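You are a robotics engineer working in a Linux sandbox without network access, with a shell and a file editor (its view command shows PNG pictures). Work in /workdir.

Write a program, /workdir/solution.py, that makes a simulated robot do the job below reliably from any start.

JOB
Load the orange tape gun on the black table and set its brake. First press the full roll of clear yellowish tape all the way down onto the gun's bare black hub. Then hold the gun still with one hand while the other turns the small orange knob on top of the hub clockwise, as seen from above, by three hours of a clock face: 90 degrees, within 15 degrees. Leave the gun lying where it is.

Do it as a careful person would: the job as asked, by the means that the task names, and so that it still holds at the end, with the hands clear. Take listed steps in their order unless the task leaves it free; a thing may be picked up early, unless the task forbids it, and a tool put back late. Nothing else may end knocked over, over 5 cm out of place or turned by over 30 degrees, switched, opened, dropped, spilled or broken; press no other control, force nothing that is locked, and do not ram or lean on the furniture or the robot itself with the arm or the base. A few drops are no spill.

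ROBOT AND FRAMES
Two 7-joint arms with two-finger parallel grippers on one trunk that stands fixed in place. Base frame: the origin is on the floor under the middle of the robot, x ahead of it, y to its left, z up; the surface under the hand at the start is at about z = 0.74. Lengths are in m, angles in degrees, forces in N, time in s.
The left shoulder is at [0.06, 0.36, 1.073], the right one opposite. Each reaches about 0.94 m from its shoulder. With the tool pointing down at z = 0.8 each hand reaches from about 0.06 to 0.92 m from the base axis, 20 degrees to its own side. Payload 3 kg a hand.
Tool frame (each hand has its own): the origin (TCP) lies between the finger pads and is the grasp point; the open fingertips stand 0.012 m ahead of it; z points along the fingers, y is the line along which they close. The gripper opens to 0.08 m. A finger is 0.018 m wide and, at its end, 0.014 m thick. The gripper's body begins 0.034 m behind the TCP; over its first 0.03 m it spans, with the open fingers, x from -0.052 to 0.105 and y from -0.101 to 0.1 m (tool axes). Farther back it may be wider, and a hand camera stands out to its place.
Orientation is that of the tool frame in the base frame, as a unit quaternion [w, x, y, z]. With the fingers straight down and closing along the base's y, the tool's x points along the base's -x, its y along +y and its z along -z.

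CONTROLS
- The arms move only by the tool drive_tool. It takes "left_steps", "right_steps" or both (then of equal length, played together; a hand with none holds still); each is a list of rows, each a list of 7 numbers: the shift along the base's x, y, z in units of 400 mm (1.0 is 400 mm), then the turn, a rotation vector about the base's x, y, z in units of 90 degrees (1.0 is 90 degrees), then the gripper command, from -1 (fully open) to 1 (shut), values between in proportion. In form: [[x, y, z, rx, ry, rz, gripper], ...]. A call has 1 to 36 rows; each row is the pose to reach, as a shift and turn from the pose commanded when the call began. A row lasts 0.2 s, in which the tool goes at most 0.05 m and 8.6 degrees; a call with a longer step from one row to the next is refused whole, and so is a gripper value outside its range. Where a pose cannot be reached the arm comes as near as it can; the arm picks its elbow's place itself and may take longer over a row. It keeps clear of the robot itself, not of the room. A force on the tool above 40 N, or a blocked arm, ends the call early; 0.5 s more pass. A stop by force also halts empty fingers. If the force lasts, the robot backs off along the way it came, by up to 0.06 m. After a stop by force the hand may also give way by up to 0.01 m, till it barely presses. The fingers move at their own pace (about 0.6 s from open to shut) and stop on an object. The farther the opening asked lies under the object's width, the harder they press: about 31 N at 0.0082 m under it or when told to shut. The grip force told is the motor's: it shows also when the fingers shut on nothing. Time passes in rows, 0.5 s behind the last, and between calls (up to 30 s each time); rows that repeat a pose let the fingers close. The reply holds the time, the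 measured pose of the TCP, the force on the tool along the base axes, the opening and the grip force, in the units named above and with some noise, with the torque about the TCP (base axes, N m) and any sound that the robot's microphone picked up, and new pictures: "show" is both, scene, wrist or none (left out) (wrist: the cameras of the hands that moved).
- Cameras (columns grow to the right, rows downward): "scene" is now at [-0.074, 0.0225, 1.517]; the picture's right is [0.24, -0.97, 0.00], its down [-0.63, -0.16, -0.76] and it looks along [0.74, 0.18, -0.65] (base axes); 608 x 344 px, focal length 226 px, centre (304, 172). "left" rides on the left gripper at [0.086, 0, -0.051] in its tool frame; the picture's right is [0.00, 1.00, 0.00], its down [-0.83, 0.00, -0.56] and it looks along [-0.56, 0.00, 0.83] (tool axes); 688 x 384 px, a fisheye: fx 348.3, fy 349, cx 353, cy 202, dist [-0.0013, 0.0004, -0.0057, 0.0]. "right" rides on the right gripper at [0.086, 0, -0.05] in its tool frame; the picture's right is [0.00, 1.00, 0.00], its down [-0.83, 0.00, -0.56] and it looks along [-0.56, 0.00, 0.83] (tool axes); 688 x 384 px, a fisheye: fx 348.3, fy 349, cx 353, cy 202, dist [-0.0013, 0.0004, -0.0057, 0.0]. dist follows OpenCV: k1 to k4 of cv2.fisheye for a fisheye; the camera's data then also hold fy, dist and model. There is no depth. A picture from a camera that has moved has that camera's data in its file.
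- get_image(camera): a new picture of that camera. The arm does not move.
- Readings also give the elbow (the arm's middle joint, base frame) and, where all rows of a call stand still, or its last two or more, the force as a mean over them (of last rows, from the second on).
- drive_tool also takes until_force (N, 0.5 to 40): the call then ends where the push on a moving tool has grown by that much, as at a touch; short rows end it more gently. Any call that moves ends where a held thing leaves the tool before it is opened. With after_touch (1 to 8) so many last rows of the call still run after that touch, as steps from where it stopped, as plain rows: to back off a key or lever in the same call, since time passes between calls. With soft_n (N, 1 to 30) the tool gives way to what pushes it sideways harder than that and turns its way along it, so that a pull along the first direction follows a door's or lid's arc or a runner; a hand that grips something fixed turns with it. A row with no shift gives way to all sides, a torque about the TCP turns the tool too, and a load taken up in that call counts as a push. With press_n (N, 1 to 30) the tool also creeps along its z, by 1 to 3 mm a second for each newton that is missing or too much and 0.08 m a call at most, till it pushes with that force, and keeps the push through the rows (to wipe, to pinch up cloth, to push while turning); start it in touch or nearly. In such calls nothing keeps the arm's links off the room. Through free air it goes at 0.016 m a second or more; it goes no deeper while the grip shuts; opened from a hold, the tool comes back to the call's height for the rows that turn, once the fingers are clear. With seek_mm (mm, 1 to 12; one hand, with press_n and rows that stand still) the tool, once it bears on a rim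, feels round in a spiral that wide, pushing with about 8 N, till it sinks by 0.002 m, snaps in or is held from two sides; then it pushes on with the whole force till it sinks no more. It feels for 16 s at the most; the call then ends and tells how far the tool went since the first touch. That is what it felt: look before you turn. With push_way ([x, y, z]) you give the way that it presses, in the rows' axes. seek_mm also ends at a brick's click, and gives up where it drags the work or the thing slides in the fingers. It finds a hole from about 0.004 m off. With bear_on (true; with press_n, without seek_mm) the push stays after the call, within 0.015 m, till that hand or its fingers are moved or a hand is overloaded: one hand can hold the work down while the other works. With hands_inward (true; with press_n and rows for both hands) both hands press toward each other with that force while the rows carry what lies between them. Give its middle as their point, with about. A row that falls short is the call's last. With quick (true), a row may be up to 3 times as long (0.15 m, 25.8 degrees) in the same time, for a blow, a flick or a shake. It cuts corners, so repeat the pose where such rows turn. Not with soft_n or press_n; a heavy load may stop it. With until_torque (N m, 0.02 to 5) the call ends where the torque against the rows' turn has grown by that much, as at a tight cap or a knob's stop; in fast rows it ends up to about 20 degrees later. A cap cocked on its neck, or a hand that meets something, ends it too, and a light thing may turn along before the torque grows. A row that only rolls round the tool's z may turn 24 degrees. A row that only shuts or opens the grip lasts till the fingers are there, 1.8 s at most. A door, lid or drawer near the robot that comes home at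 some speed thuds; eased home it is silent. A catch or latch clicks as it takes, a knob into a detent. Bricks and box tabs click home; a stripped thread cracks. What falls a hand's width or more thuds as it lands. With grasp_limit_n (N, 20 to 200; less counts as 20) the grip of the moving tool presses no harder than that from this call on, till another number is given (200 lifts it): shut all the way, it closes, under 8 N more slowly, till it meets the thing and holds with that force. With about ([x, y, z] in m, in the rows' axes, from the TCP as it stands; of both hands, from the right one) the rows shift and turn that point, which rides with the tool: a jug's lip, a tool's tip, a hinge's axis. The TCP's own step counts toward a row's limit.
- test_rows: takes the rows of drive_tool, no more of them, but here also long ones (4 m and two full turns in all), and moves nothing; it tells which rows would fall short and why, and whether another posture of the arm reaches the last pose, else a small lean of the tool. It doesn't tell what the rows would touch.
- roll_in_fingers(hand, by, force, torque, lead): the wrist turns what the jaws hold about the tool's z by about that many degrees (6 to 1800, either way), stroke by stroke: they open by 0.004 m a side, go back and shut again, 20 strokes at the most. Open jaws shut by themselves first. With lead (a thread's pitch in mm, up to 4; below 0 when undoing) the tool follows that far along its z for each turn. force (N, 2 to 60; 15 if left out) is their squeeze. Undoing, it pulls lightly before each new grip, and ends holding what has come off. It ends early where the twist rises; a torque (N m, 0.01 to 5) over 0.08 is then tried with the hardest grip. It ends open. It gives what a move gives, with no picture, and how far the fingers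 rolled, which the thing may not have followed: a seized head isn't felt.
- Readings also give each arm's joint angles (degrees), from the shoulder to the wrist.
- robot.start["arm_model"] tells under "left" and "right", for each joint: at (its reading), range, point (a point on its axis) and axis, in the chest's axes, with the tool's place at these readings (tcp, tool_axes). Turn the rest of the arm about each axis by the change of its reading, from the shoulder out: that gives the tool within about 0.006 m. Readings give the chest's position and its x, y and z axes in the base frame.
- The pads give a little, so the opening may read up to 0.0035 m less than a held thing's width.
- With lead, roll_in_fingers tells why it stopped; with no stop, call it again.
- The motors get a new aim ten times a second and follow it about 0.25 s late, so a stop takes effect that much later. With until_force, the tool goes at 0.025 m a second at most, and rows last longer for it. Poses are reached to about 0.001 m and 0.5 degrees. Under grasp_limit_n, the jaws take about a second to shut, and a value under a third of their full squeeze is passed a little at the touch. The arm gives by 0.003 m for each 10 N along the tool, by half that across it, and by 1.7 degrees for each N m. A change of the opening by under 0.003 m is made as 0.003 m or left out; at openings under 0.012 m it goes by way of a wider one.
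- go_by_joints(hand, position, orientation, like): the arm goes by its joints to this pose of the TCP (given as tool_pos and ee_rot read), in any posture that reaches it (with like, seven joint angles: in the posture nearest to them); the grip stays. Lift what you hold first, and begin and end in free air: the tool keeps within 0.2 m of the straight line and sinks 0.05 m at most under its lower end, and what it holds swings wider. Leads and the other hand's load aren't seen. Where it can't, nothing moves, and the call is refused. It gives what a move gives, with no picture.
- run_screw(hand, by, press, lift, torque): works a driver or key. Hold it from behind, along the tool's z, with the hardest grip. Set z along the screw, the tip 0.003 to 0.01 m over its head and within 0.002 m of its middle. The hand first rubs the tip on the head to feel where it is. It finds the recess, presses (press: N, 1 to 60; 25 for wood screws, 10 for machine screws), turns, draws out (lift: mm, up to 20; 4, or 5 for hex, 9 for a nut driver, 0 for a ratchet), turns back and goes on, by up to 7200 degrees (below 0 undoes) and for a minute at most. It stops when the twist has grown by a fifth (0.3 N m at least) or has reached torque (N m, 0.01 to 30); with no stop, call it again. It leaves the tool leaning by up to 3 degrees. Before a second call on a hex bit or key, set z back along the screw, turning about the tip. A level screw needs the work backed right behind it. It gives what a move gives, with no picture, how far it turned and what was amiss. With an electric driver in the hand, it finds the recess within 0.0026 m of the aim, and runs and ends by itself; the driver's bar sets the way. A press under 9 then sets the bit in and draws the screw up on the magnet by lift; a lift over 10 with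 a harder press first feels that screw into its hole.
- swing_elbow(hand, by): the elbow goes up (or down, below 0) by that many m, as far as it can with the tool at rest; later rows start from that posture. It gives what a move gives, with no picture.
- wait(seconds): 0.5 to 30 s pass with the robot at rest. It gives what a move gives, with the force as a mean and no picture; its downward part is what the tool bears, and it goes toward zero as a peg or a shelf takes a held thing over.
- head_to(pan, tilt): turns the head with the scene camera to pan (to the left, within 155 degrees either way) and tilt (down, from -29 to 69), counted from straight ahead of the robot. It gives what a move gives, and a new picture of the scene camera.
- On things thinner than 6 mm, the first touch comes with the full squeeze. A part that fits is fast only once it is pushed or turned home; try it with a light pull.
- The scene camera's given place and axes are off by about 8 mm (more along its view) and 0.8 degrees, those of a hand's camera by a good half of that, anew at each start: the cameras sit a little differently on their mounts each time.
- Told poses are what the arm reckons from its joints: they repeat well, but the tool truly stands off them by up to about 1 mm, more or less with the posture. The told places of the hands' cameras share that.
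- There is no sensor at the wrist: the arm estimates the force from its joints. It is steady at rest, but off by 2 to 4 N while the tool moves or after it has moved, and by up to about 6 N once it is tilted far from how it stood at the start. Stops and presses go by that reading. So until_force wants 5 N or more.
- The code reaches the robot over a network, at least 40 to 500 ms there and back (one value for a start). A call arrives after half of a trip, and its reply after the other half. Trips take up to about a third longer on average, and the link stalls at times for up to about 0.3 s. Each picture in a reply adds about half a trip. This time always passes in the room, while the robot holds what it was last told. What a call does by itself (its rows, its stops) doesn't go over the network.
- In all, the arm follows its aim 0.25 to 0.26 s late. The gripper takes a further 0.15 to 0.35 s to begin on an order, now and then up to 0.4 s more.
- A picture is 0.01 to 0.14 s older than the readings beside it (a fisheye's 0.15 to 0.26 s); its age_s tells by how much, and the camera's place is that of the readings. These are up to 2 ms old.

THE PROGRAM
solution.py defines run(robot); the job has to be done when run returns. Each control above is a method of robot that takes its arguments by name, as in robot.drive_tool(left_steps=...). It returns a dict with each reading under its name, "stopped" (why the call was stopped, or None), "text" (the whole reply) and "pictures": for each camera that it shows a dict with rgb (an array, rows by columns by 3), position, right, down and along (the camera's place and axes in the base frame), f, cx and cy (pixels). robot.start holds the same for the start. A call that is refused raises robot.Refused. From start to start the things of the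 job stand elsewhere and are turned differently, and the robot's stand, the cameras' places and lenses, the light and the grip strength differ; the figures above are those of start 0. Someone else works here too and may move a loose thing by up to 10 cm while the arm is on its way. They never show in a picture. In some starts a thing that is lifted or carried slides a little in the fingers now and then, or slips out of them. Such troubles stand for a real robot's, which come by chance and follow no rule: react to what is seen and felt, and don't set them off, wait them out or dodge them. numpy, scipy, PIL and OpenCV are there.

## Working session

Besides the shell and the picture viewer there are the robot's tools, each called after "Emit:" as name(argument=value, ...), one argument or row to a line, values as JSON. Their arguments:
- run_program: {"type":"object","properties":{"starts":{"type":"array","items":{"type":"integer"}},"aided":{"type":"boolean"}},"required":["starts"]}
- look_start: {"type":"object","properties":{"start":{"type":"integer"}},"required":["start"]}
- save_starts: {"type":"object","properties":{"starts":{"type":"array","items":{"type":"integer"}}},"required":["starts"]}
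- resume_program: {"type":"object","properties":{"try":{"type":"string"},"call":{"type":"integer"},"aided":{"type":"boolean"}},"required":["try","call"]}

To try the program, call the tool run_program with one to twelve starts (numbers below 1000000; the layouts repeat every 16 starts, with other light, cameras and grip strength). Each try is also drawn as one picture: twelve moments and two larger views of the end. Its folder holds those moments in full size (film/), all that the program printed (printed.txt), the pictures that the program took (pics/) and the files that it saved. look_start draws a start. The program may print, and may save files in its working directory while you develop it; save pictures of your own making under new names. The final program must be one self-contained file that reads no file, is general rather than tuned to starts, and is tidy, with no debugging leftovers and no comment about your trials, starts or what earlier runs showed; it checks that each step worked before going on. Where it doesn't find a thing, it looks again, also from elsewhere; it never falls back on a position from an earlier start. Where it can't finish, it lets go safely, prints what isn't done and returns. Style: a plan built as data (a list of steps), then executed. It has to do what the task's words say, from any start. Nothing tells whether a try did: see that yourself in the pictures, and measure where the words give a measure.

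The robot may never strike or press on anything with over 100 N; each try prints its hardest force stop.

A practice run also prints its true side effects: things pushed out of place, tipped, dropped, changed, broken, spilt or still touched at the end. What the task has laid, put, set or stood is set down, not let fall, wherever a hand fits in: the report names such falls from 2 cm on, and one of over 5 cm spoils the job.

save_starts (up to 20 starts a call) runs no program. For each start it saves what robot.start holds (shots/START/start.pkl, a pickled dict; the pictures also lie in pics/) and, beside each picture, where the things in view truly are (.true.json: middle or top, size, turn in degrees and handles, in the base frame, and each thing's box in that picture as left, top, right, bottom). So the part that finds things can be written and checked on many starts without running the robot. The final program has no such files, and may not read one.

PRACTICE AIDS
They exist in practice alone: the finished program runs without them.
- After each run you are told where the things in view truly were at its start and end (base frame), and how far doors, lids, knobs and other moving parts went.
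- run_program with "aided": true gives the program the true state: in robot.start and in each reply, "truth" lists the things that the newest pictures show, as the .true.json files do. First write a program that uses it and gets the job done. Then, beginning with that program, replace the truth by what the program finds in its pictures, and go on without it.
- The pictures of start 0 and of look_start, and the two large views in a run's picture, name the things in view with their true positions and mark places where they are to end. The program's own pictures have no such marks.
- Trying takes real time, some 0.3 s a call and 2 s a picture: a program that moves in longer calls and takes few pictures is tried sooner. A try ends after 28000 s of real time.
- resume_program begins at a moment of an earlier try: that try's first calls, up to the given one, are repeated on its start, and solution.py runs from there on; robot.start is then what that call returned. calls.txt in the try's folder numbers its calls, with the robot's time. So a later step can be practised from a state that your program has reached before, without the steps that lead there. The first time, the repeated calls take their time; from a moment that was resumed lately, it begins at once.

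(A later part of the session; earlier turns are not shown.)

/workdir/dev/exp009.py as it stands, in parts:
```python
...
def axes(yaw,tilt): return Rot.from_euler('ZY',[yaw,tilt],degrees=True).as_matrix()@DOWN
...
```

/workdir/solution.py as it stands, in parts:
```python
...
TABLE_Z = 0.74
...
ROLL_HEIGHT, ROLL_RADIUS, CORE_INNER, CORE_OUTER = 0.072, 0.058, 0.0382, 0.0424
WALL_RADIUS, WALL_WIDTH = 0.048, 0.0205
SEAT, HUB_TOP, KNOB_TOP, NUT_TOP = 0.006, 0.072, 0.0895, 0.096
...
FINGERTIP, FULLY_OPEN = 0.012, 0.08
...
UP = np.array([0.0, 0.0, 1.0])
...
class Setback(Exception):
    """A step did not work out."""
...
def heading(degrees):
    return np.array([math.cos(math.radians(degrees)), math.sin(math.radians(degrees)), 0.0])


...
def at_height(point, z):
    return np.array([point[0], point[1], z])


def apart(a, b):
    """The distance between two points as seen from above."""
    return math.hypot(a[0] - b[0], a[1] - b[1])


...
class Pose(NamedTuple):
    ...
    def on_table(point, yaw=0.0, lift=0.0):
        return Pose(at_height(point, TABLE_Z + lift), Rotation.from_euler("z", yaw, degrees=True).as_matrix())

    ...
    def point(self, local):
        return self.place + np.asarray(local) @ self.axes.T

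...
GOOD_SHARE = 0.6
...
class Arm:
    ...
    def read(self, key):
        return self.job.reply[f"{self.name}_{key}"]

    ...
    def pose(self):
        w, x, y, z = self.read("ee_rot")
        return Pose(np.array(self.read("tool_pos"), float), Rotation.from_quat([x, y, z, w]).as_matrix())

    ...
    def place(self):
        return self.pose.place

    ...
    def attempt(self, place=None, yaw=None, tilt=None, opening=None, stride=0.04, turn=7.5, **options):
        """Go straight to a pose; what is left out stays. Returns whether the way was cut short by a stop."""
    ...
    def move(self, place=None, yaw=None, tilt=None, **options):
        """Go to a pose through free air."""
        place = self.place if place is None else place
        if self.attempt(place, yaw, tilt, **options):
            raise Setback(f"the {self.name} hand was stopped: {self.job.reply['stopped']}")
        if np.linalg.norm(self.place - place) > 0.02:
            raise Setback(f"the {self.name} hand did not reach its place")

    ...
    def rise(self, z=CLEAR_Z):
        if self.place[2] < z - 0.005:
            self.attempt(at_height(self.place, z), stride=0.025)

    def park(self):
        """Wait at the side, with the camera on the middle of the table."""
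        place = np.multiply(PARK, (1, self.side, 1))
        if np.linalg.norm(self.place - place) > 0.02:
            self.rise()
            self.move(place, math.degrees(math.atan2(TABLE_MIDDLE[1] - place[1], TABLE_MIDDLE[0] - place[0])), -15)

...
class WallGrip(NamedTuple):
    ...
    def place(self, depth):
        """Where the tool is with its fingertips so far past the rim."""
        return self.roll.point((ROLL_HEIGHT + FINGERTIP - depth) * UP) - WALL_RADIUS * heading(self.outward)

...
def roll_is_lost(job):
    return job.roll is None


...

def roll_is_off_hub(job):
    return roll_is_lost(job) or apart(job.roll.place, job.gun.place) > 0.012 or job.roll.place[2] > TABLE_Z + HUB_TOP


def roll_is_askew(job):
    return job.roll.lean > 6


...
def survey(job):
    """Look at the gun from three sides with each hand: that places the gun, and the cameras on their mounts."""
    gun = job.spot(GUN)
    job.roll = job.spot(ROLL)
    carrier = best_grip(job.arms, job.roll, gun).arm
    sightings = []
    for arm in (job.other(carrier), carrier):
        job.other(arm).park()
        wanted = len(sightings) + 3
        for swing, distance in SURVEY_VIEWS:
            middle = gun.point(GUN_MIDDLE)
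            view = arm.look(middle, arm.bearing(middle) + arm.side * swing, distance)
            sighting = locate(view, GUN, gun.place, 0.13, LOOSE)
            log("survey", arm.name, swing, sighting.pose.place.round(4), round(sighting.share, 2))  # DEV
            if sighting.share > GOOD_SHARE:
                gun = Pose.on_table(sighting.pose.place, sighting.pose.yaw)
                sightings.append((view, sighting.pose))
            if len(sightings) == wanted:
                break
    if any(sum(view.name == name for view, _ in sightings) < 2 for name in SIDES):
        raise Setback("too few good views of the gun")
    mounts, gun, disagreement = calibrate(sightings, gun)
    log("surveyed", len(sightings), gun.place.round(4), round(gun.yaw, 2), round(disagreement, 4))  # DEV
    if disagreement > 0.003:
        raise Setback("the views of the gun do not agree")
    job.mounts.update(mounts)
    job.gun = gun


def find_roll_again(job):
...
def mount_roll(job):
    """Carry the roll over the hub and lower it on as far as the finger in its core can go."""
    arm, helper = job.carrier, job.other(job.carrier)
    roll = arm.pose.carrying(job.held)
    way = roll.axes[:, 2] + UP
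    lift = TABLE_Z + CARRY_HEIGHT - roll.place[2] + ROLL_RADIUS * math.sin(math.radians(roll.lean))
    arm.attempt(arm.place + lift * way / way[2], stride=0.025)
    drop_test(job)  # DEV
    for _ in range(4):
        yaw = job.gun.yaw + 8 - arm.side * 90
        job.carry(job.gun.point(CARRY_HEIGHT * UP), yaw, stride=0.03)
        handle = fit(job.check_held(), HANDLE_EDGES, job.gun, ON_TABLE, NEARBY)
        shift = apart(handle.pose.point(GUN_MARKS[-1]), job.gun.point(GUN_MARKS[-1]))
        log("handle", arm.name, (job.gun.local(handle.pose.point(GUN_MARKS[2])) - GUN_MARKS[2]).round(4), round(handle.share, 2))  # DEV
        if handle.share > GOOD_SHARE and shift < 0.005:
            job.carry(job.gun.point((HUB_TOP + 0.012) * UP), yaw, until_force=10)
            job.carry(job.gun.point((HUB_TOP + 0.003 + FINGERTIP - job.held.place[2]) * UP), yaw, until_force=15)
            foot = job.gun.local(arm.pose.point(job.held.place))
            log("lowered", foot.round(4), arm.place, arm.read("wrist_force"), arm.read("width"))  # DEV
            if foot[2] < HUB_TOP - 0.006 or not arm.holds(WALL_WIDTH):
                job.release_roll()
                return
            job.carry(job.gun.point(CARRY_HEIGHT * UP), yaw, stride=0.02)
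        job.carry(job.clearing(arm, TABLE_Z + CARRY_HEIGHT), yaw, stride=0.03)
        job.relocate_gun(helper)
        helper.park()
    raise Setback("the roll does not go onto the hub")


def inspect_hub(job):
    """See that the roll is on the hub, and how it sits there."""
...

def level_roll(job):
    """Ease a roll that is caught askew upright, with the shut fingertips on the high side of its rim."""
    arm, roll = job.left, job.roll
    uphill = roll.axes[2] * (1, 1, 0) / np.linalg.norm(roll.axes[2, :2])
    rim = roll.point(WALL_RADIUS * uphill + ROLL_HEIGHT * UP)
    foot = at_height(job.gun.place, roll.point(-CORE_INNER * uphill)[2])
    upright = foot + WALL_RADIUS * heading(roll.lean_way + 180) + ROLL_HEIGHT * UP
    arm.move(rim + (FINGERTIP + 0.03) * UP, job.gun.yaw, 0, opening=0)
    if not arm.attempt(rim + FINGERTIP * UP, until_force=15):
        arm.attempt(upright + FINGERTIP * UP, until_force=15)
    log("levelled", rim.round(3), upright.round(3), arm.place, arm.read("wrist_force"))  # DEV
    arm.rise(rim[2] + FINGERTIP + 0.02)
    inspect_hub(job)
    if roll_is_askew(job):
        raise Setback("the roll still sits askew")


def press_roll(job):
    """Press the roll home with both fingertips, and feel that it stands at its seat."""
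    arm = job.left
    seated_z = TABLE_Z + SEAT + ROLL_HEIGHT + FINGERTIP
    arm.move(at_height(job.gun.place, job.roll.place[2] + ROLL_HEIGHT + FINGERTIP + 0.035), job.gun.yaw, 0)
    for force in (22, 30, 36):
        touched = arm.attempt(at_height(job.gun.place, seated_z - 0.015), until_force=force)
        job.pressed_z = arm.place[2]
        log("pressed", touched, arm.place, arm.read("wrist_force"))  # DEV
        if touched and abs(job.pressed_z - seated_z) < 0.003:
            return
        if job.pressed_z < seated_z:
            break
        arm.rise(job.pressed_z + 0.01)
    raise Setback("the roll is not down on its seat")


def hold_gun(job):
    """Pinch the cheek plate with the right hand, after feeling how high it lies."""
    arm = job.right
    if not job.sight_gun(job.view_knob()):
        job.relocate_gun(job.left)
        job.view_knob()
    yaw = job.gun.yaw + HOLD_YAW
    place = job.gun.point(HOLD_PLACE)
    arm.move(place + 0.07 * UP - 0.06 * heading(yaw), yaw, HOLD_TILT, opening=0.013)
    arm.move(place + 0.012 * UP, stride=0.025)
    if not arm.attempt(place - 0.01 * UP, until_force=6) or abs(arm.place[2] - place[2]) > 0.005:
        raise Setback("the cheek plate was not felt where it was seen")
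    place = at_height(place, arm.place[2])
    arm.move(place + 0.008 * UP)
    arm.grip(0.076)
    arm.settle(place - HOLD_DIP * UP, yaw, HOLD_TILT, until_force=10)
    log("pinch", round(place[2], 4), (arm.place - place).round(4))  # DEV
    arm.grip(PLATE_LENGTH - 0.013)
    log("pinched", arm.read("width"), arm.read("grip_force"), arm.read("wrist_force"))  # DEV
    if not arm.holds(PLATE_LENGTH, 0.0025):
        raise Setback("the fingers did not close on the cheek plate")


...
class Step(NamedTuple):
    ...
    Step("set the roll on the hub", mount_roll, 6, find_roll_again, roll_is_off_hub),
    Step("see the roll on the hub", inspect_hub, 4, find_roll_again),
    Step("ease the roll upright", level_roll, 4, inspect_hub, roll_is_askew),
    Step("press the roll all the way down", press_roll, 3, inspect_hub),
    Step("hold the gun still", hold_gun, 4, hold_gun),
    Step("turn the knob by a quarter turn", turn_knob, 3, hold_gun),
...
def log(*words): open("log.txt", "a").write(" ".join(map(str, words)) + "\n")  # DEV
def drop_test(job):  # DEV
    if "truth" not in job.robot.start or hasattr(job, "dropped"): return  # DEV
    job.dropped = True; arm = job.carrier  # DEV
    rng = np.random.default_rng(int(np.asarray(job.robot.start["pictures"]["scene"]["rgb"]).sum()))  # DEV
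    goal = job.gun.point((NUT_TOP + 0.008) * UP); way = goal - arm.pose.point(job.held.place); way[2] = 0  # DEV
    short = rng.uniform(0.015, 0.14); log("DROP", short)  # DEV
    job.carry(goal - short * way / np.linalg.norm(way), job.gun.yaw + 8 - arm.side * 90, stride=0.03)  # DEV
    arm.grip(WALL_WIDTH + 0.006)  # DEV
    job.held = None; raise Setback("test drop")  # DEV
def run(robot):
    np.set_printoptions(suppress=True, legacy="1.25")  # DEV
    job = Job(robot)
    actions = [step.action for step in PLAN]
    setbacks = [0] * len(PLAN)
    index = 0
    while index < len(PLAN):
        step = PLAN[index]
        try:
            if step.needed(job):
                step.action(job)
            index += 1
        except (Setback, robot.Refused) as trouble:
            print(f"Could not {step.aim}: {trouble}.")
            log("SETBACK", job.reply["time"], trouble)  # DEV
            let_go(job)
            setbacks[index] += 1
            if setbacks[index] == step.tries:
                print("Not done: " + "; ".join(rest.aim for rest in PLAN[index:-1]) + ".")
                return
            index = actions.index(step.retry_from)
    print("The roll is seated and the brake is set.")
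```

```bash
cd /workdir && for s in 0 5 7 8 9 11; do echo "== $s"; grep survey runs/017_start$s/log.txt | awk '{printf "%s ", $NF}'; echo; sed -n '/DROP/,/^pinch /p' runs/017_start$s/log.txt | grep -v "^gun\|^held\|^handle\|^lump\|^roll low" | cut -c1-120; done
```

```text
== 0
0.97 1.0 1.0 1.0 1.0 0.41 0.97 0.0012 
DROP 0.07585757672857145
SETBACK 48.0 test drop
resting [0.6745 0.0563 0.8566] 7.2 117 0.94
confirm [0.6767 0.0522 0.8214] 7.3 0.93 0.16
roll left [0.6767 0.0522 0.8214] 7.3 30 -7 0.66
lowered [0.0004 0.0007 0.0384] [0.5996 0.1156 0.8274] [1.5, 1.0, -1.0] 0.0206
on hub [0.6474 0.1224 0.7465] 0.2 0.99
pressed True [0.6474 0.1217 0.8309] [1.9, 1.4, 2.5]
pinch 0.8379 [ 0.0002 -0.0002 -0.004 ]
== 5
1.0 1.0 1.0 0.99 1.0 0.34 1.0 0.0012 
DROP 0.11241237186847977
SETBACK 49.9 test drop
resting [ 0.7263 -0.1586  0.7754] 0.0 127 1.0
roll right [ 0.7267 -0.1596  0.74  ] 0.0 0 0 0.65
lowered [-0.0004 -0.0006  0.0404] [0.5478 0.1169 0.8268] [2.0, -0.4, -0.8] 0.0204
on hub [0.5931 0.122  0.7469] 0.2 0.99
pressed True [0.5933 0.121  0.83  ] [0.8, 0.9, 2.6]
pinch 0.839 [ 0.      0.0005 -0.0035]
== 7
1.0 0.99 1.0 0.99 1.0 1.0 0.0005 
DROP 0.13672669248397729
SETBACK 50.8 test drop
resting [ 0.6474 -0.0197  0.7975] 89.3 -167 0.86
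faces [ 0.6474 -0.0197  0.8435] 0.0722
STOP right 93.6 [ 0.6477 -0.1433  0.97  ] stopped in row 5 (right hand): the held thing left the tool; the commanded pos
SETBACK 93.6 the right hand was stopped: stopped in row 5 (right hand): the held thing left the tool; the commanded pose
resting [ 0.497  -0.1229  0.7766] 0.6 44 0.95
roll left [ 0.4981 -0.1235  0.74  ] 0.0 0 -1 0.6
lowered [-0.0002  0.0004  0.038 ] [0.6997 0.1165 0.8271] [-0.9, 0.7, -1.5] 0.0203
on hub [0.7476 0.1237 0.747 ] 0.2 1.0
pressed True [0.7495 0.1231 0.8307] [-0.1, -0.1, 1.5]
pinch 0.8382 [ 0.0002  0.0003 -0.0039]
== 8
1.0 1.0 1.0 0.97 1.0 1.0 0.0011 
DROP 0.0626742675077375
SETBACK 52.4 test drop
resting [0.4099 0.0178 0.7768] 0.1 138 1.0
roll left [0.4094 0.0181 0.74  ] 0.0 0 0 0.44
lowered [-0.0002  0.0005  0.041 ] [0.5505 0.1652 0.8274] [-2.1, 0.0, -0.1] 0.0206
on hub [0.5971 0.1715 0.7463] 0.5 0.99
pressed True [0.5976 0.1714 0.8308] [-3.1, -0.5, 3.0]
pinch 0.8388 [-0.0001 -0.0001 -0.0033]
== 9
1.0 1.0 1.0 0.98 1.0 1.0 0.0006 
DROP 0.07727236407181672
SETBACK 47.6 test drop
resting [ 0.5319 -0.0192  0.8059] 45.9 149 0.92
confirm [ 0.5531 -0.0331  0.7813] 45.2 0.93 0.22
roll right [ 0.5531 -0.0331  0.7813] 45.2 30 40 0.62
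lowered [-0.0001 -0.0005  0.0435] [0.5512 0.0627 0.8278] [-0.6, 0.4, -2.1] 0.0205
on hub [0.5976 0.0701 0.7467] 0.2 0.98
pressed True [0.5982 0.0688 0.8306] [0.2, 0.6, 1.0]
pinch 0.8385 [-0.0001 -0.0001 -0.0035]
== 11
0.99 1.0 0.99 0.97 1.0 1.0 0.0012 
DROP 0.04336845278314415
SETBACK 49.4 test drop
resting [0.4544 0.1636 0.7979] 88.9 35 0.61
resting [0.4544 0.1657 0.7979] 89.3 -146 0.93
faces [0.4544 0.1657 0.8439] 0.072
resting [0.6489 0.3492 0.7773] 0.3 -171 0.98
roll left [0.6484 0.349  0.74  ] 0.0 0 0 0.54
lowered [ 0.0006 -0.0007  0.042 ] [0.6014 0.0637 0.8278] [-0.4, 0.9, -0.6] 0.0205
on hub [0.6486 0.0696 0.7469] 0.3 0.97
pressed True [0.6489 0.0682 0.8305] [-0.5, 0.4, 0.5]
pinch 0.8377 [ 0.0003  0.0001 -0.0037]
```

```bash
cd /workdir && python3 - <<'EOF'
s = open('solution.py').read()
def swap(a, b):
    global s
    assert s.count(a) == 1, (s.count(a), a)
    s = s.replace(a, b)
swap('''    job.mounts.update(mounts)
    job.gun = gun
''', '''    job.mounts.update(mounts)
    job.gun = gun
    moved_test(job)  # DEV
''')
swap('rng.uniform(0.015, 0.14)', 'rng.uniform(0.004, 0.025)')
swap('''    drop_test(job)  # DEV
''', '')
swap('''        if handle.share > GOOD_SHARE and shift < 0.005:
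''', '''        if handle.share > GOOD_SHARE and shift < 0.005:
            drop_test(job)  # DEV
''')
swap('way = goal - arm.pose.point(job.held.place); way[2] = 0', 'way = heading(rng.uniform(0, 360))')
swap('''def run(robot):
''', '''def moved_test(job):  # DEV
    if "truth" not in job.robot.start: return  # DEV
    rng = np.random.default_rng(1 + int(np.asarray(job.robot.start["pictures"]["scene"]["rgb"]).sum()))  # DEV
    job.gun = Pose.on_table(job.gun.place + rng.uniform(0.02, 0.1) * heading(rng.uniform(0, 360)), job.gun.yaw + rng.uniform(-15, 15))  # DEV
    job.roll = Pose.on_table(job.roll.place + rng.uniform(0.04, 0.1) * heading(rng.uniform(0, 360)))  # DEV
    log("MOVED", job.gun.place, job.gun.yaw, job.roll.place)  # DEV
def run(robot):
''')
open('solution.py', 'w').write(s)
EOF
python3 -c "import solution"
```

```text
(no output)
```

Emit:
run_program(
  starts=[1,2,3,4,6,12],
  aided=true,
)

```text
start 1: the program ran to its end; ended at 170 s after 84 calls; force stops 0; side effects: none; picture: runs/018_start1/film.png
truly, at the start (base frame, m): clear tape roll middle [0.547, -0.162, 0.776], turned 98.0 degrees; orange tape gun hub top [0.597, 0.072, 0.746], turned -90.0 degrees; orange tape gun middle [0.687, 0.034, 0.782], turned -90.0 degrees; orange gun brake knob middle [0.597, 0.072, 0.823], turned to 0.0 degrees (shut 0.0, open 180.0); third clear tape length middle [0.497, -0.135, 0.776], turned to 0.0 degrees (shut 0.0, open 140.0); second clear tape length middle [0.51, -0.118, 0.776], turned to -0.0 degrees (shut 0.0, open 140.0); first clear tape length middle [0.529, -0.108, 0.776], turned to -0.0 degrees (shut 0.0, open 140.0); orange gun wiper middle [0.596, -0.047, 0.782], turned to 0.0 degrees (shut -20.0, open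 50.0); orange gun roller middle [0.661, -0.026, 0.782], turned to -0.0 degrees (shut 0.0, open 360.0); orange gun hub spring middle [0.615, 0.103, 0.778], slid to -0.0 (shut 0.0, open 0.004); orange gun tape guide middle [0.688, -0.008, 0.786], turned to -0.2 degrees (shut 0.0, open 38.0); orange gun hub middle [0.597, 0.071, 0.777], turned to -0.0 degrees (shut 0.0, open 360.0)
truly, at the end (base frame, m): clear tape roll middle [0.577, 0.039, 0.82], turned 95.0 degrees; orange tape gun middle [0.687, 0.034, 0.782], turned -90.0 degrees; orange gun brake knob middle [0.597, 0.071, 0.823], turned to 0.0 degrees (shut 0.0, open 180.0); first clear tape length middle [0.563, 0.082, 0.856], turned to -0.0 degrees (shut 0.0, open 140.0); second clear tape length middle [0.546, 0.081, 0.844], turned to -0.0 degrees (shut 0.0, open 140.0); orange gun hub spring middle [0.615, 0.101, 0.778], slid to -0.0 (shut 0.0, open 0.004); orange gun hub middle [0.597, 0.071, 0.777], turned to -1.9 degrees (shut 0.0, open 360.0); orange gun tape guide middle [0.688, -0.008, 0.786], turned to -0.2 degrees (shut 0.0, open 38.0); orange gun roller middle [0.661, -0.027, 0.782], turned to -0.0 degrees (shut 0.0, open 360.0); orange gun wiper middle [0.596, -0.047, 0.782], turned to -0.0 degrees (shut -20.0, open 50.0)
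truly, parts that move: orange gun brake knob turns from 0 (shut) to 180 (open) degrees: 0 at the start, 0 to 0 on the way, 0 at the end; third clear tape length turns from 0 (shut) to 140 (open) degrees: 0 at the start, -0.1 to 0 on the way, -0 at the end; second clear tape length turns from 0 (shut) to 140 (open) degrees: -0 at the start, -0.1 to -0 on the way, -0 at the end; first clear tape length turns from 0 (shut) to 140 (open) degrees: -0 at the start, -0.1 to -0 on the way, -0 at the end; orange gun wiper turns from -20 (shut) to 50 (open) degrees: 0 at the start, 0 to 0 on the way, -0 at the end; orange gun roller turns from 0 (shut) to 360 (open) degrees: -0 at the start, -0 to -0 on the way, -0 at the end; orange gun hub spring slides from 0 (shut) to 4 (open) mm: -0 at the start, -0 to -0 on the way, -0 at the end; orange gun tape guide turns from 0 (shut) to 38 (open) degrees: -0.2 at the start, -0.2 to -0.2 on the way, -0.2 at the end
Could not set the roll on the hub: test drop.
Could not see the roll on the hub: the roll is not on the hub.
Could not see the roll on the hub: the roll is not on the hub.
Could not see the roll on the hub: the roll is not on the hub.
Could not see the roll on the hub: the roll is not on the hub.
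Not done: see the roll on the hub; ease the roll upright; press the roll all the way down; hold the gun still; turn the knob by a quarter turn.

start 2: the program ran to its end; ended at 154 s after 82 calls; force stops 0; side effects: none; picture: runs/018_start2/film.png
truly, at the start (base frame, m): clear tape roll middle [0.768, -0.159, 0.776], turned -103.0 degrees; orange tape gun hub top [0.597, 0.172, 0.746], turned -90.0 degrees; orange tape gun middle [0.687, 0.134, 0.782], turned -90.0 degrees; orange gun brake knob middle [0.597, 0.172, 0.823], turned to 0.0 degrees (shut 0.0, open 180.0); orange gun hub spring middle [0.615, 0.203, 0.778], slid to -0.0 (shut 0.0, open 0.004); orange gun hub middle [0.597, 0.171, 0.777], turned to -0.0 degrees (shut 0.0, open 360.0); clear tape end middle [0.778, -0.103, 0.776], turned to 0.0 degrees (shut 0.0, open 140.0); orange gun wiper middle [0.596, 0.053, 0.782], turned to 0.0 degrees (shut -20.0, open 50.0); orange gun tape guide middle [0.688, 0.092, 0.786], turned to -0.2 degrees (shut 0.0, open 38.0); orange gun roller middle [0.661, 0.074, 0.782], turned to -0.0 degrees (shut 0.0, open 360.0)
truly, at the end (base frame, m): clear tape roll middle [0.596, 0.17, 0.782], turned -101.0 degrees; orange tape gun middle [0.686, 0.134, 0.782], turned -89.0 degrees; orange gun brake knob middle [0.596, 0.17, 0.823], turned to 90.2 degrees (shut 0.0, open 180.0)
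truly, parts that move: orange gun brake knob turns from 0 (shut) to 180 (open) degrees: 0 at the start, 0 to 90.2 on the way, 90.2 at the end; orange gun hub spring slides from 0 (shut) to 4 (open) mm: -0 at the start, -0 to 4 on the way, 1.6 at the end; orange gun hub turns from 0 (shut) to 360 (open) degrees: -0 at the start, -0 to 3 on the way, 2.3 at the end; clear tape end turns from 0 (shut) to 140 (open) degrees: 0 at the start, 0 to 0 on the way, 0 at the end; orange gun wiper turns from -20 (shut) to 50 (open) degrees: 0 at the start, -0.1 to 0 on the way, -0 at the end; orange gun tape guide turns from 0 (shut) to 38 (open) degrees: -0.2 at the start, -0.2 to -0.2 on the way, -0.2 at the end; orange gun roller turns from 0 (shut) to 360 (open) degrees: -0 at the start, -0.1 to -0 on the way, -0.1 at the end; eighth clear tape length turns from 0 (shut) to 140 (open) degrees: 0 at the start, 0 to 0 on the way, 0 at the end
Could not set the roll on the hub: test drop.
The roll is seated and the brake is set.

start 3: the program ran to its end; ended at 156 s after 82 calls; force stops 0; side effects: none; picture: runs/018_start3/film.png
truly, at the start (base frame, m): clear tape roll middle [0.44, 0.019, 0.776], turned -109.0 degrees; orange tape gun hub top [0.647, 0.222, 0.746], turned -90.0 degrees; orange tape gun middle [0.737, 0.184, 0.782], turned -90.0 degrees; orange gun brake knob middle [0.647, 0.222, 0.823], turned to 0.0 degrees (shut 0.0, open 180.0); orange gun wiper middle [0.646, 0.104, 0.782], turned to 0.0 degrees (shut -20.0, open 50.0); orange gun roller middle [0.711, 0.124, 0.782], turned to -0.0 degrees (shut 0.0, open 360.0); orange gun tape guide middle [0.738, 0.142, 0.786], turned to -0.2 degrees (shut 0.0, open 38.0); clear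 tape end middle [0.456, 0.074, 0.776], turned to 0.0 degrees (shut 0.0, open 140.0); orange gun hub middle [0.647, 0.221, 0.777], turned to -0.0 degrees (shut 0.0, open 360.0)
truly, at the end (base frame, m): clear tape roll middle [0.648, 0.222, 0.782], turned -45.0 degrees; orange tape gun middle [0.738, 0.184, 0.782], turned -90.0 degrees; orange gun brake knob middle [0.648, 0.221, 0.823], turned to 89.8 degrees (shut 0.0, open 180.0)
truly, parts that move: orange gun brake knob turns from 0 (shut) to 180 (open) degrees: 0 at the start, 0 to 89.8 on the way, 89.8 at the end; orange gun wiper turns from -20 (shut) to 50 (open) degrees: 0 at the start, -0.1 to 0 on the way, -0 at the end; orange gun roller turns from 0 (shut) to 360 (open) degrees: -0 at the start, -0.1 to -0 on the way, -0.1 at the end; orange gun tape guide turns from 0 (shut) to 38 (open) degrees: -0.2 at the start, -0.2 to -0.2 on the way, -0.2 at the end; clear tape end turns from 0 (shut) to 140 (open) degrees: 0 at the start, 0 to 0 on the way, 0 at the end; orange gun hub turns from 0 (shut) to 360 (open) degrees: -0 at the start, -0.6 to -0 on the way, -0.6 at the end; orange gun hub spring slides from 0 (shut) to 4 (open) mm: -0 at the start, -0 to 3.7 on the way, 1.6 at the end; seventh clear tape length turns from 0 (shut) to 140 (open) degrees: 0 at the start, 0 to 0 on the way, 0 at the end
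Could not set the roll on the hub: test drop.
The roll is seated and the brake is set.

start 4: the program ran to its end; ended at 171 s after 84 calls; force stops 0; side effects: none; picture: runs/018_start4/film.png
truly, at the start (base frame, m): clear tape roll middle [0.482, 0.067, 0.776], turned 19.0 degrees; orange tape gun hub top [0.647, 0.172, 0.746], turned -90.0 degrees; orange tape gun middle [0.737, 0.134, 0.782], turned -90.0 degrees; orange gun brake knob middle [0.647, 0.172, 0.823], turned to 0.0 degrees (shut 0.0, open 180.0); orange gun wiper middle [0.646, 0.053, 0.782], turned to 0.0 degrees (shut -20.0, open 50.0); orange gun roller middle [0.711, 0.074, 0.782], turned to -0.0 degrees (shut 0.0, open 360.0); second clear tape length middle [0.518, 0.112, 0.776], turned to -0.0 degrees (shut 0.0, open 140.0); third clear tape length middle [0.499, 0.122, 0.776], turned to 0.0 degrees (shut 0.0, open 140.0); orange gun tape guide middle [0.738, 0.092, 0.786], turned to -0.2 degrees (shut 0.0, open 38.0); fourth clear tape length middle [0.478, 0.124, 0.776], turned to 0.0 degrees (shut 0.0, open 140.0); seventh clear tape length middle [0.428, 0.088, 0.776], turned to 0.0 degrees (shut 0.0, open 140.0); fifth clear tape length middle [0.457, 0.119, 0.776], turned to -0.0 degrees (shut 0.0, open 140.0); sixth clear tape length middle [0.44, 0.106, 0.776], turned to 0.0 degrees (shut 0.0, open 140.0); orange gun hub middle [0.647, 0.171, 0.777], turned to -0.0 degrees (shut 0.0, open 360.0); orange gun hub spring middle [0.665, 0.203, 0.778], slid to -0.0 (shut 0.0, open 0.004)
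truly, at the end (base frame, m): clear tape roll middle [0.649, 0.174, 0.782], turned 62.0 degrees; orange tape gun middle [0.738, 0.135, 0.782], turned -90.0 degrees; orange gun brake knob middle [0.648, 0.173, 0.823], turned to 89.6 degrees (shut 0.0, open 180.0)
truly, parts that move: orange gun brake knob turns from 0 (shut) to 180 (open) degrees: 0 at the start, 0 to 89.6 on the way, 89.6 at the end; orange gun wiper turns from -20 (shut) to 50 (open) degrees: 0 at the start, -0.1 to 0 on the way, -0 at the end; orange gun roller turns from 0 (shut) to 360 (open) degrees: -0 at the start, -0.1 to -0 on the way, -0.1 at the end; second clear tape length turns from 0 (shut) to 140 (open) degrees: -0 at the start, -0.1 to -0 on the way, -0 at the end; third clear tape length turns from 0 (shut) to 140 (open) degrees: 0 at the start, 0 to 0 on the way, -0 at the end; orange gun tape guide turns from 0 (shut) to 38 (open) degrees: -0.2 at the start, -0.2 to -0.2 on the way, -0.2 at the end; fourth clear tape length turns from 0 (shut) to 140 (open) degrees: 0 at the start, -0.1 to 0 on the way, -0 at the end; seventh clear tape length turns from 0 (shut) to 140 (open) degrees: 0 at the start, 0 to 0 on the way, 0 at the end
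Could not set the roll on the hub: test drop.
The roll is seated and the brake is set.

start 6: the program ran to its end; ended at 175 s after 91 calls; force stops 0; side effects: none; picture: runs/018_start6/film.png
truly, at the start (base frame, m): clear tape roll middle [0.537, -0.214, 0.776], turned -147.0 degrees; orange tape gun hub top [0.547, 0.122, 0.746], turned -90.0 degrees; orange tape gun middle [0.637, 0.084, 0.782], turned -90.0 degrees; orange gun brake knob middle [0.547, 0.122, 0.823], turned to 0.0 degrees (shut 0.0, open 180.0); clear tape end middle [0.583, -0.18, 0.776], turned to 0.0 degrees (shut 0.0, open 140.0); orange gun roller middle [0.611, 0.024, 0.782], turned to -0.0 degrees (shut 0.0, open 360.0); orange gun wiper middle [0.546, 0.004, 0.782], turned to 0.0 degrees (shut -20.0, open 50.0); orange gun tape guide middle [0.638, 0.042, 0.786], turned to -0.2 degrees (shut 0.0, open 38.0); orange gun hub spring middle [0.565, 0.153, 0.778], slid to -0.0 (shut 0.0, open 0.004); orange gun hub middle [0.547, 0.121, 0.777], turned to -0.0 degrees (shut 0.0, open 360.0)
truly, at the end (base frame, m): clear tape roll middle [0.546, 0.124, 0.782], turned -152.0 degrees; orange tape gun middle [0.635, 0.084, 0.782], turned -91.0 degrees; orange gun brake knob middle [0.545, 0.124, 0.823], turned to 89.7 degrees (shut 0.0, open 180.0)
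truly, parts that move: orange gun brake knob turns from 0 (shut) to 180 (open) degrees: 0 at the start, 0 to 89.7 on the way, 89.7 at the end; clear tape end turns from 0 (shut) to 140 (open) degrees: 0 at the start, 0 to 0 on the way, 0 at the end; orange gun roller turns from 0 (shut) to 360 (open) degrees: -0 at the start, -0.1 to -0 on the way, -0.1 at the end; orange gun wiper turns from -20 (shut) to 50 (open) degrees: 0 at the start, -0.1 to 0 on the way, 0 at the end; orange gun tape guide turns from 0 (shut) to 38 (open) degrees: -0.2 at the start, -0.2 to -0.2 on the way, -0.2 at the end; orange gun hub spring slides from 0 (shut) to 4 (open) mm: -0 at the start, -0 to 4 on the way, 1.6 at the end; orange gun hub turns from 0 (shut) to 360 (open) degrees: -0 at the start, -4.1 to 0.1 on the way, -1.1 at the end; eighth clear tape length turns from 0 (shut) to 140 (open) degrees: 0 at the start, 0 to 0 on the way, 0 at the end
Could not set the roll on the hub: test drop.
Could not ease the roll upright: the roll still sits askew.
The roll is seated and the brake is set.

start 12: the program ran to its end; ended at 187 s after 92 calls; force stops 1, the hardest at 40 N; side effects: none; picture: runs/018_start12/film.png
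truly, at the start (base frame, m): clear tape roll middle [0.533, -0.171, 0.776], turned 9.0 degrees; orange tape gun hub top [0.597, 0.072, 0.746], turned -90.0 degrees; orange tape gun middle [0.687, 0.034, 0.782], turned -90.0 degrees; orange gun brake knob middle [0.597, 0.072, 0.823], turned to 0.0 degrees (shut 0.0, open 180.0); third clear tape length middle [0.559, -0.12, 0.776], turned to 0.0 degrees (shut 0.0, open 140.0); fourth clear tape length middle [0.539, -0.114, 0.776], turned to 0.0 degrees (shut 0.0, open 140.0); fifth clear tape length middle [0.517, -0.116, 0.776], turned to -0.0 degrees (shut 0.0, open 140.0); sixth clear tape length middle [0.498, -0.125, 0.776], turned to 0.0 degrees (shut 0.0, open 140.0); seventh clear tape length middle [0.484, -0.141, 0.776], turned to 0.0 degrees (shut 0.0, open 140.0); eighth clear tape length middle [0.476, -0.161, 0.776], turned to 0.0 degrees (shut 0.0, open 140.0); orange gun wiper middle [0.596, -0.047, 0.782], turned to 0.0 degrees (shut -20.0, open 50.0); orange gun hub spring middle [0.615, 0.103, 0.778], slid to -0.0 (shut 0.0, open 0.004); orange gun hub middle [0.597, 0.071, 0.777], turned to -0.0 degrees (shut 0.0, open 360.0); orange gun roller middle [0.661, -0.026, 0.782], turned to -0.0 degrees (shut 0.0, open 360.0); orange gun tape guide middle [0.688, -0.008, 0.786], turned to -0.2 degrees (shut 0.0, open 38.0)
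truly, at the end (base frame, m): clear tape roll middle [0.597, 0.07, 0.782], turned 50.0 degrees; orange tape gun middle [0.687, 0.033, 0.782], turned -89.0 degrees; orange gun brake knob middle [0.596, 0.07, 0.823], turned to 90.0 degrees (shut 0.0, open 180.0)
truly, parts that move: orange gun brake knob turns from 0 (shut) to 180 (open) degrees: 0 at the start, 0 to 90 on the way, 90 at the end; third clear tape length turns from 0 (shut) to 140 (open) degrees: 0 at the start, -0.1 to 0 on the way, 0 at the end; fourth clear tape length turns from 0 (shut) to 140 (open) degrees: 0 at the start, -0.1 to 0 on the way, -0 at the end; fifth clear tape length turns from 0 (shut) to 140 (open) degrees: -0 at the start, -0 to -0 on the way, -0 at the end; sixth clear tape length turns from 0 (shut) to 140 (open) degrees: 0 at the start, 0 to 0 on the way, -0 at the end; seventh clear tape length turns from 0 (shut) to 140 (open) degrees: 0 at the start, 0 to 0 on the way, 0 at the end; eighth clear tape length turns from 0 (shut) to 140 (open) degrees: 0 at the start, 0 to 0 on the way, 0 at the end; orange gun wiper turns from -20 (shut) to 50 (open) degrees: 0 at the start, -0.1 to 0 on the way, -0 at the end
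Could not set the roll on the hub: test drop.
Could not ease the roll upright: the roll still sits askew.
The roll is seated and the brake is set.
```

```bash
cd /workdir && for s in 1 2 3 4 6 12; do echo "== $s"; sed -n '/MOVED/,/^pinch /p' runs/018_start$s/log.txt | grep -v "^held\|^lump\|^roll low\|^gun.* \(1.0\|0.9[0-9]*\)$" | cut -c1-130 | head -24; done
```

```text
== 1
MOVED [0.55118712 0.10873876 0.74      ] -13.036768913403353 [ 0.57469532 -0.12170695  0.74      ]
roll right [ 0.5465 -0.1621  0.74  ] 0.0 0 0 0.52
roll right [ 0.5467 -0.1619  0.74  ] 0.0 0 0 0.48
handle right [-0.0053 -0.0016  0.    ] 0.29
handle right [-0.0003 -0.0008 -0.0003] 0.97
DROP 0.02274637387781076
SETBACK 64.8 test drop
resting [0.5759 0.0435 0.8216] 52.2 -122 0.54
resting [0.5768 0.0406 0.8206] 52.0 -123 0.96
gun left [0.597  0.0719 0.7399] 0.06 0.72
gun left [0.5965 0.0722 0.7398] 0.05 0.72
on hub [0.5889 0.0618 0.8015] 45.6 0.53
SETBACK 90.4 the roll is not on the hub
resting [0.5762 0.0432 0.8219] 52.2 -122 0.61
resting [0.577  0.0406 0.8206] 51.9 -122 0.97
gun left [0.5967 0.072  0.7399] 0.06 0.72
gun left [0.5965 0.0719 0.7399] 0.01 0.72
on hub [0.6189 0.019  0.8022] 90.5 0.48
SETBACK 119.7 the roll is not on the hub
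resting [0.5747 0.0457 0.8266] 53.3 -122 0.51
resting [0.5766 0.0406 0.8208] 52.0 -122 0.97
gun left [0.5967 0.0722 0.7398] 0.04 0.71
gun left [0.5966 0.0723 0.74  ] -0.01 0.72
on hub [0.5885 0.0613 0.8017] 45.3 0.49
== 2
MOVED [0.63358004 0.25370152 0.74      ] 4.497093985698463 [ 0.80828897 -0.13827099  0.74      ]
roll right [ 0.7679 -0.1595  0.74  ] 0.0 0 0 0.73
roll right [ 0.7677 -0.1589  0.74  ] 0.0 0 0 0.69
handle right [0.0124 0.0142 0.    ] 0.12
gun left [0.5962 0.1712 0.7398] 0.41 0.82
handle right [ 0.0008  0.0004 -0.0003] 0.95
DROP 0.017542693469112778
SETBACK 66.7 test drop
resting [0.5928 0.1838 0.8265] 19.9 103 0.95
on hub [0.5952 0.171  0.7926] 20.0 0.97
levelled [0.6   0.151 0.877] [0.606 0.124 0.851] [0.6057 0.1251 0.8607] [-1.2, 1.0, -0.3]
on hub [0.5936 0.1707 0.7467] 0.2 1.0
pressed True [0.595  0.1689 0.8307] [-2.3, 1.0, 2.3]
pinch 0.8392 [-0.0002 -0.0001 -0.0036]
== 3
MOVED [0.6355799  0.26705563 0.74      ] -13.459266430604547 [0.50452078 0.09185452 0.74      ]
roll left [0.4397 0.0198 0.74  ] 0.0 0 0 0.47
roll left [0.4395 0.0209 0.74  ] 0.0 0 0 0.46
handle left [ 0.0121 -0.0019  0.0001] 0.44
handle left [0.0005 0.001  0.0002] 1.0
DROP 0.018884679931380183
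SETBACK 70.1 test drop
resting [0.6494 0.2363 0.83  ] 20.3 77 0.94
on hub [0.6464 0.2236 0.7962] 20.1 0.97
levelled [0.642 0.204 0.88 ] [0.636 0.175 0.855] [0.636  0.175  0.8645] [0.7, 0.1, -0.2]
on hub [0.6462 0.2222 0.7474] 0.1 0.99
pressed True [0.6468 0.2212 0.8301] [1.4, -0.2, -0.3]
pinch 0.839 [-0.0002 -0.0002 -0.0035]
== 4
MOVED [0.63887369 0.23314486 0.74      ] 0.0331389544931083 [ 0.44081576 -0.00221086  0.74      ]
roll left [0.4828 0.0675 0.74  ] 0.0 0 0 0.48
roll left [0.4825 0.0673 0.74  ] 0.0 0 0 0.47
handle left [ 0.0001 -0.0012  0.    ] 0.02
handle left [0.0011 0.0004 0.0001] 1.0
DROP 0.01925507464800054
SETBACK 73.4 test drop
resting [0.6565 0.1707 0.8238] 17.8 0 0.92
on hub [0.6454 0.1716 0.7898] 17.9 0.96
levelled [0.622 0.172 0.873] [0.598 0.173 0.85 ] [0.5982 0.1737 0.8597] [1.9, -0.7, 0.5]
on hub [0.6479 0.1737 0.7471] 0.4 0.98
pressed True [0.6484 0.1725 0.8306] [0.4, 1.4, 2.6]
pinch 0.8389 [-0.0001  0.0001 -0.0031]
== 6
MOVED [0.60472879 0.05811935 0.74      ] -4.9817852306850074 [ 0.4784628  -0.24419442  0.74      ]
roll right [ 0.5369 -0.2129  0.74  ] 0.0 0 0 0.39
roll right [ 0.5367 -0.2128  0.74  ] 0.0 0 0 0.45
handle right [-0.0013  0.0032  0.    ] 0.01
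handle right [-0.0004  0.0004 -0.0001] 0.98
DROP 0.021778693754787665
SETBACK 66.8 test drop
resting [0.5355 0.145  0.8305] 46.6 122 0.88
gun left [0.5473 0.1192 0.74  ] 1.45 0.74
gun left [0.5468 0.1191 0.7398] 1.48 0.74
on hub [0.5445 0.1234 0.7977] 41.1 0.98
levelled [0.539 0.133 0.884] [0.568 0.076 0.845] [0.5503 0.1165 0.8987] [0.3, 0.9, 2.7]
on hub [0.5457 0.1201 0.796 ] 29.4 0.98
SETBACK 99.5 the roll still sits askew
on hub [0.5455 0.1202 0.796 ] 29.4 0.96
levelled [0.548 0.114 0.882] [0.566 0.075 0.849] [0.5643 0.0762 0.8569] [0.7, 0.7, 0.7]
on hub [0.5458 0.1261 0.7468] 0.2 0.98
pressed True [0.5468 0.1248 0.8303] [0.2, -0.6, 1.5]
pinch 0.8388 [ 0.0001 -0.0001 -0.0041]
== 12
MOVED [0.62171958 0.16760004 0.74      ] -10.203146392605293 [ 0.52687973 -0.07167889  0.74      ]
roll left [ 0.5337 -0.1705  0.74  ] 0.0 10 0 0.59
roll left [ 0.5337 -0.1701  0.74  ] 0.0 0 0 0.66
handle left [-0.0009  0.0022 -0.    ] 0.03
handle left [ 0.0021 -0.0002  0.0002] 1.0
DROP 0.020275270085694554
SETBACK 73.8 test drop
resting [0.5895 0.0856 0.832 ] 38.8 83 0.84
on hub [0.5999 0.072  0.7972] 28.7 0.87
levelled [0.602 0.065 0.883] [0.608 0.022 0.851] [0.6035 0.0595 0.8972] [-0.8, 0.2, -1.1]
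on hub [0.6003 0.0696 0.7961] 23.2 0.86
SETBACK 104.6 the roll still sits askew
on hub [0.6007 0.0698 0.7951] 23.3 0.85
levelled [0.605 0.055 0.88 ] [0.611 0.023 0.852] [0.6106 0.0234 0.8613] [0.6, 1.3, 0.8]
on hub [0.5963 0.0709 0.7465] 0.4 0.96
STOP left 132.3 [0.5954 0.0701 0.8307] stopped in row 2 (left hand): the force on the tool passed its limit at 40 N (the readings
pressed True [0.5954 0.0701 0.8307] [-0.7, 0.2, 1.4]
pinch 0.8389 [ 0.0002 -0.0003 -0.0035]
```

```bash
cd /workdir && python3 - <<'EOF'
s = open('solution.py').read()
def between(a, b, new):
    global s
    i = s.index(a); j = s.index(b, i)
    s = s[:i] + new + s[j:]
def swap(a, b):
    global s
    assert s.count(a) == 1, (s.count(a), a)
    s = s.replace(a, b)
between('def roll_is_off_hub(job):', 'def roll_is_askew', '''def roll_is_off_hub(job):
    if roll_is_lost(job):
        return True
    return apart(job.roll.place, job.gun.place) > 0.012 or job.roll.place[2] > TABLE_Z + HUB_TOP or job.roll.lean > 35


''')
between('def level_roll(job):', 'def hold_gun(job):', '''def level_roll(job):
    """Ease a roll that is caught askew upright, with the shut fingertips on the high side of its rim."""
    arm, roll, job.roll = job.left, job.roll, None
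    job.right.park()
    uphill = roll.axes[2] * (1, 1, 0) / np.linalg.norm(roll.axes[2, :2])
    rim = roll.point(WALL_RADIUS * uphill + ROLL_HEIGHT * UP)
    foot = at_height(job.gun.place, roll.point(-CORE_INNER * uphill)[2])
    upright = foot - WALL_RADIUS * heading(roll.lean_way) + ROLL_HEIGHT * UP
    arm.move(rim + (FINGERTIP + 0.03) * UP, job.gun.yaw, 0, opening=0)
    if not arm.attempt(rim + FINGERTIP * UP, until_force=15):
        arm.attempt(upright + FINGERTIP * UP, until_force=15)
    log("levelled", rim.round(3), upright.round(3), arm.place, arm.read("wrist_force"))  # DEV
    arm.rise(rim[2] + FINGERTIP + 0.02)
    inspect_hub(job)
    if roll_is_askew(job):
        raise Setback("the roll still sits askew")


def press_roll(job):
    """Press the roll home with both fingertips, and feel that it stands at its seat."""
    arm, roll, job.roll = job.left, job.roll, None
    job.right.park()
    touch = at_height(job.gun.place, roll.place[2] + ROLL_HEIGHT + FINGERTIP)
    seated = job.gun.point((SEAT + ROLL_HEIGHT + FINGERTIP) * UP)
    arm.move(touch + 0.035 * UP, job.gun.yaw, 0, opening=FULLY_OPEN)
    arm.attempt(touch + 0.008 * UP, until_force=10)
    for force in (22, 28, 34):
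        met = arm.attempt(seated - 0.015 * UP, stride=0.003, until_force=force)
        job.pressed_z = arm.place[2]
        log("pressed", met, arm.place, arm.read("wrist_force"))  # DEV
        if met and abs(job.pressed_z - seated[2]) < 0.003:
            return
        if job.pressed_z < seated[2]:
            break
        arm.rise(job.pressed_z + 0.008)
    raise Setback("the roll is not down on its seat")


''')
between('    Step("see the roll on the hub"', '    Step("hold the gun still"', '''    Step("see the roll on the hub", inspect_hub, 5, find_roll_again, roll_is_lost),
    Step("ease the roll upright", level_roll, 5, find_roll_again, roll_is_askew),
    Step("press the roll all the way down", press_roll, 3, find_roll_again),
''')
swap('    moved_test(job)  # DEV\n', '')
swap('rng.uniform(0.004, 0.025)', 'rng.uniform(0.018, 0.035)')
open('solution.py', 'w').write(s)
EOF
python3 -c "import solution"
```

```text
(no output)
```

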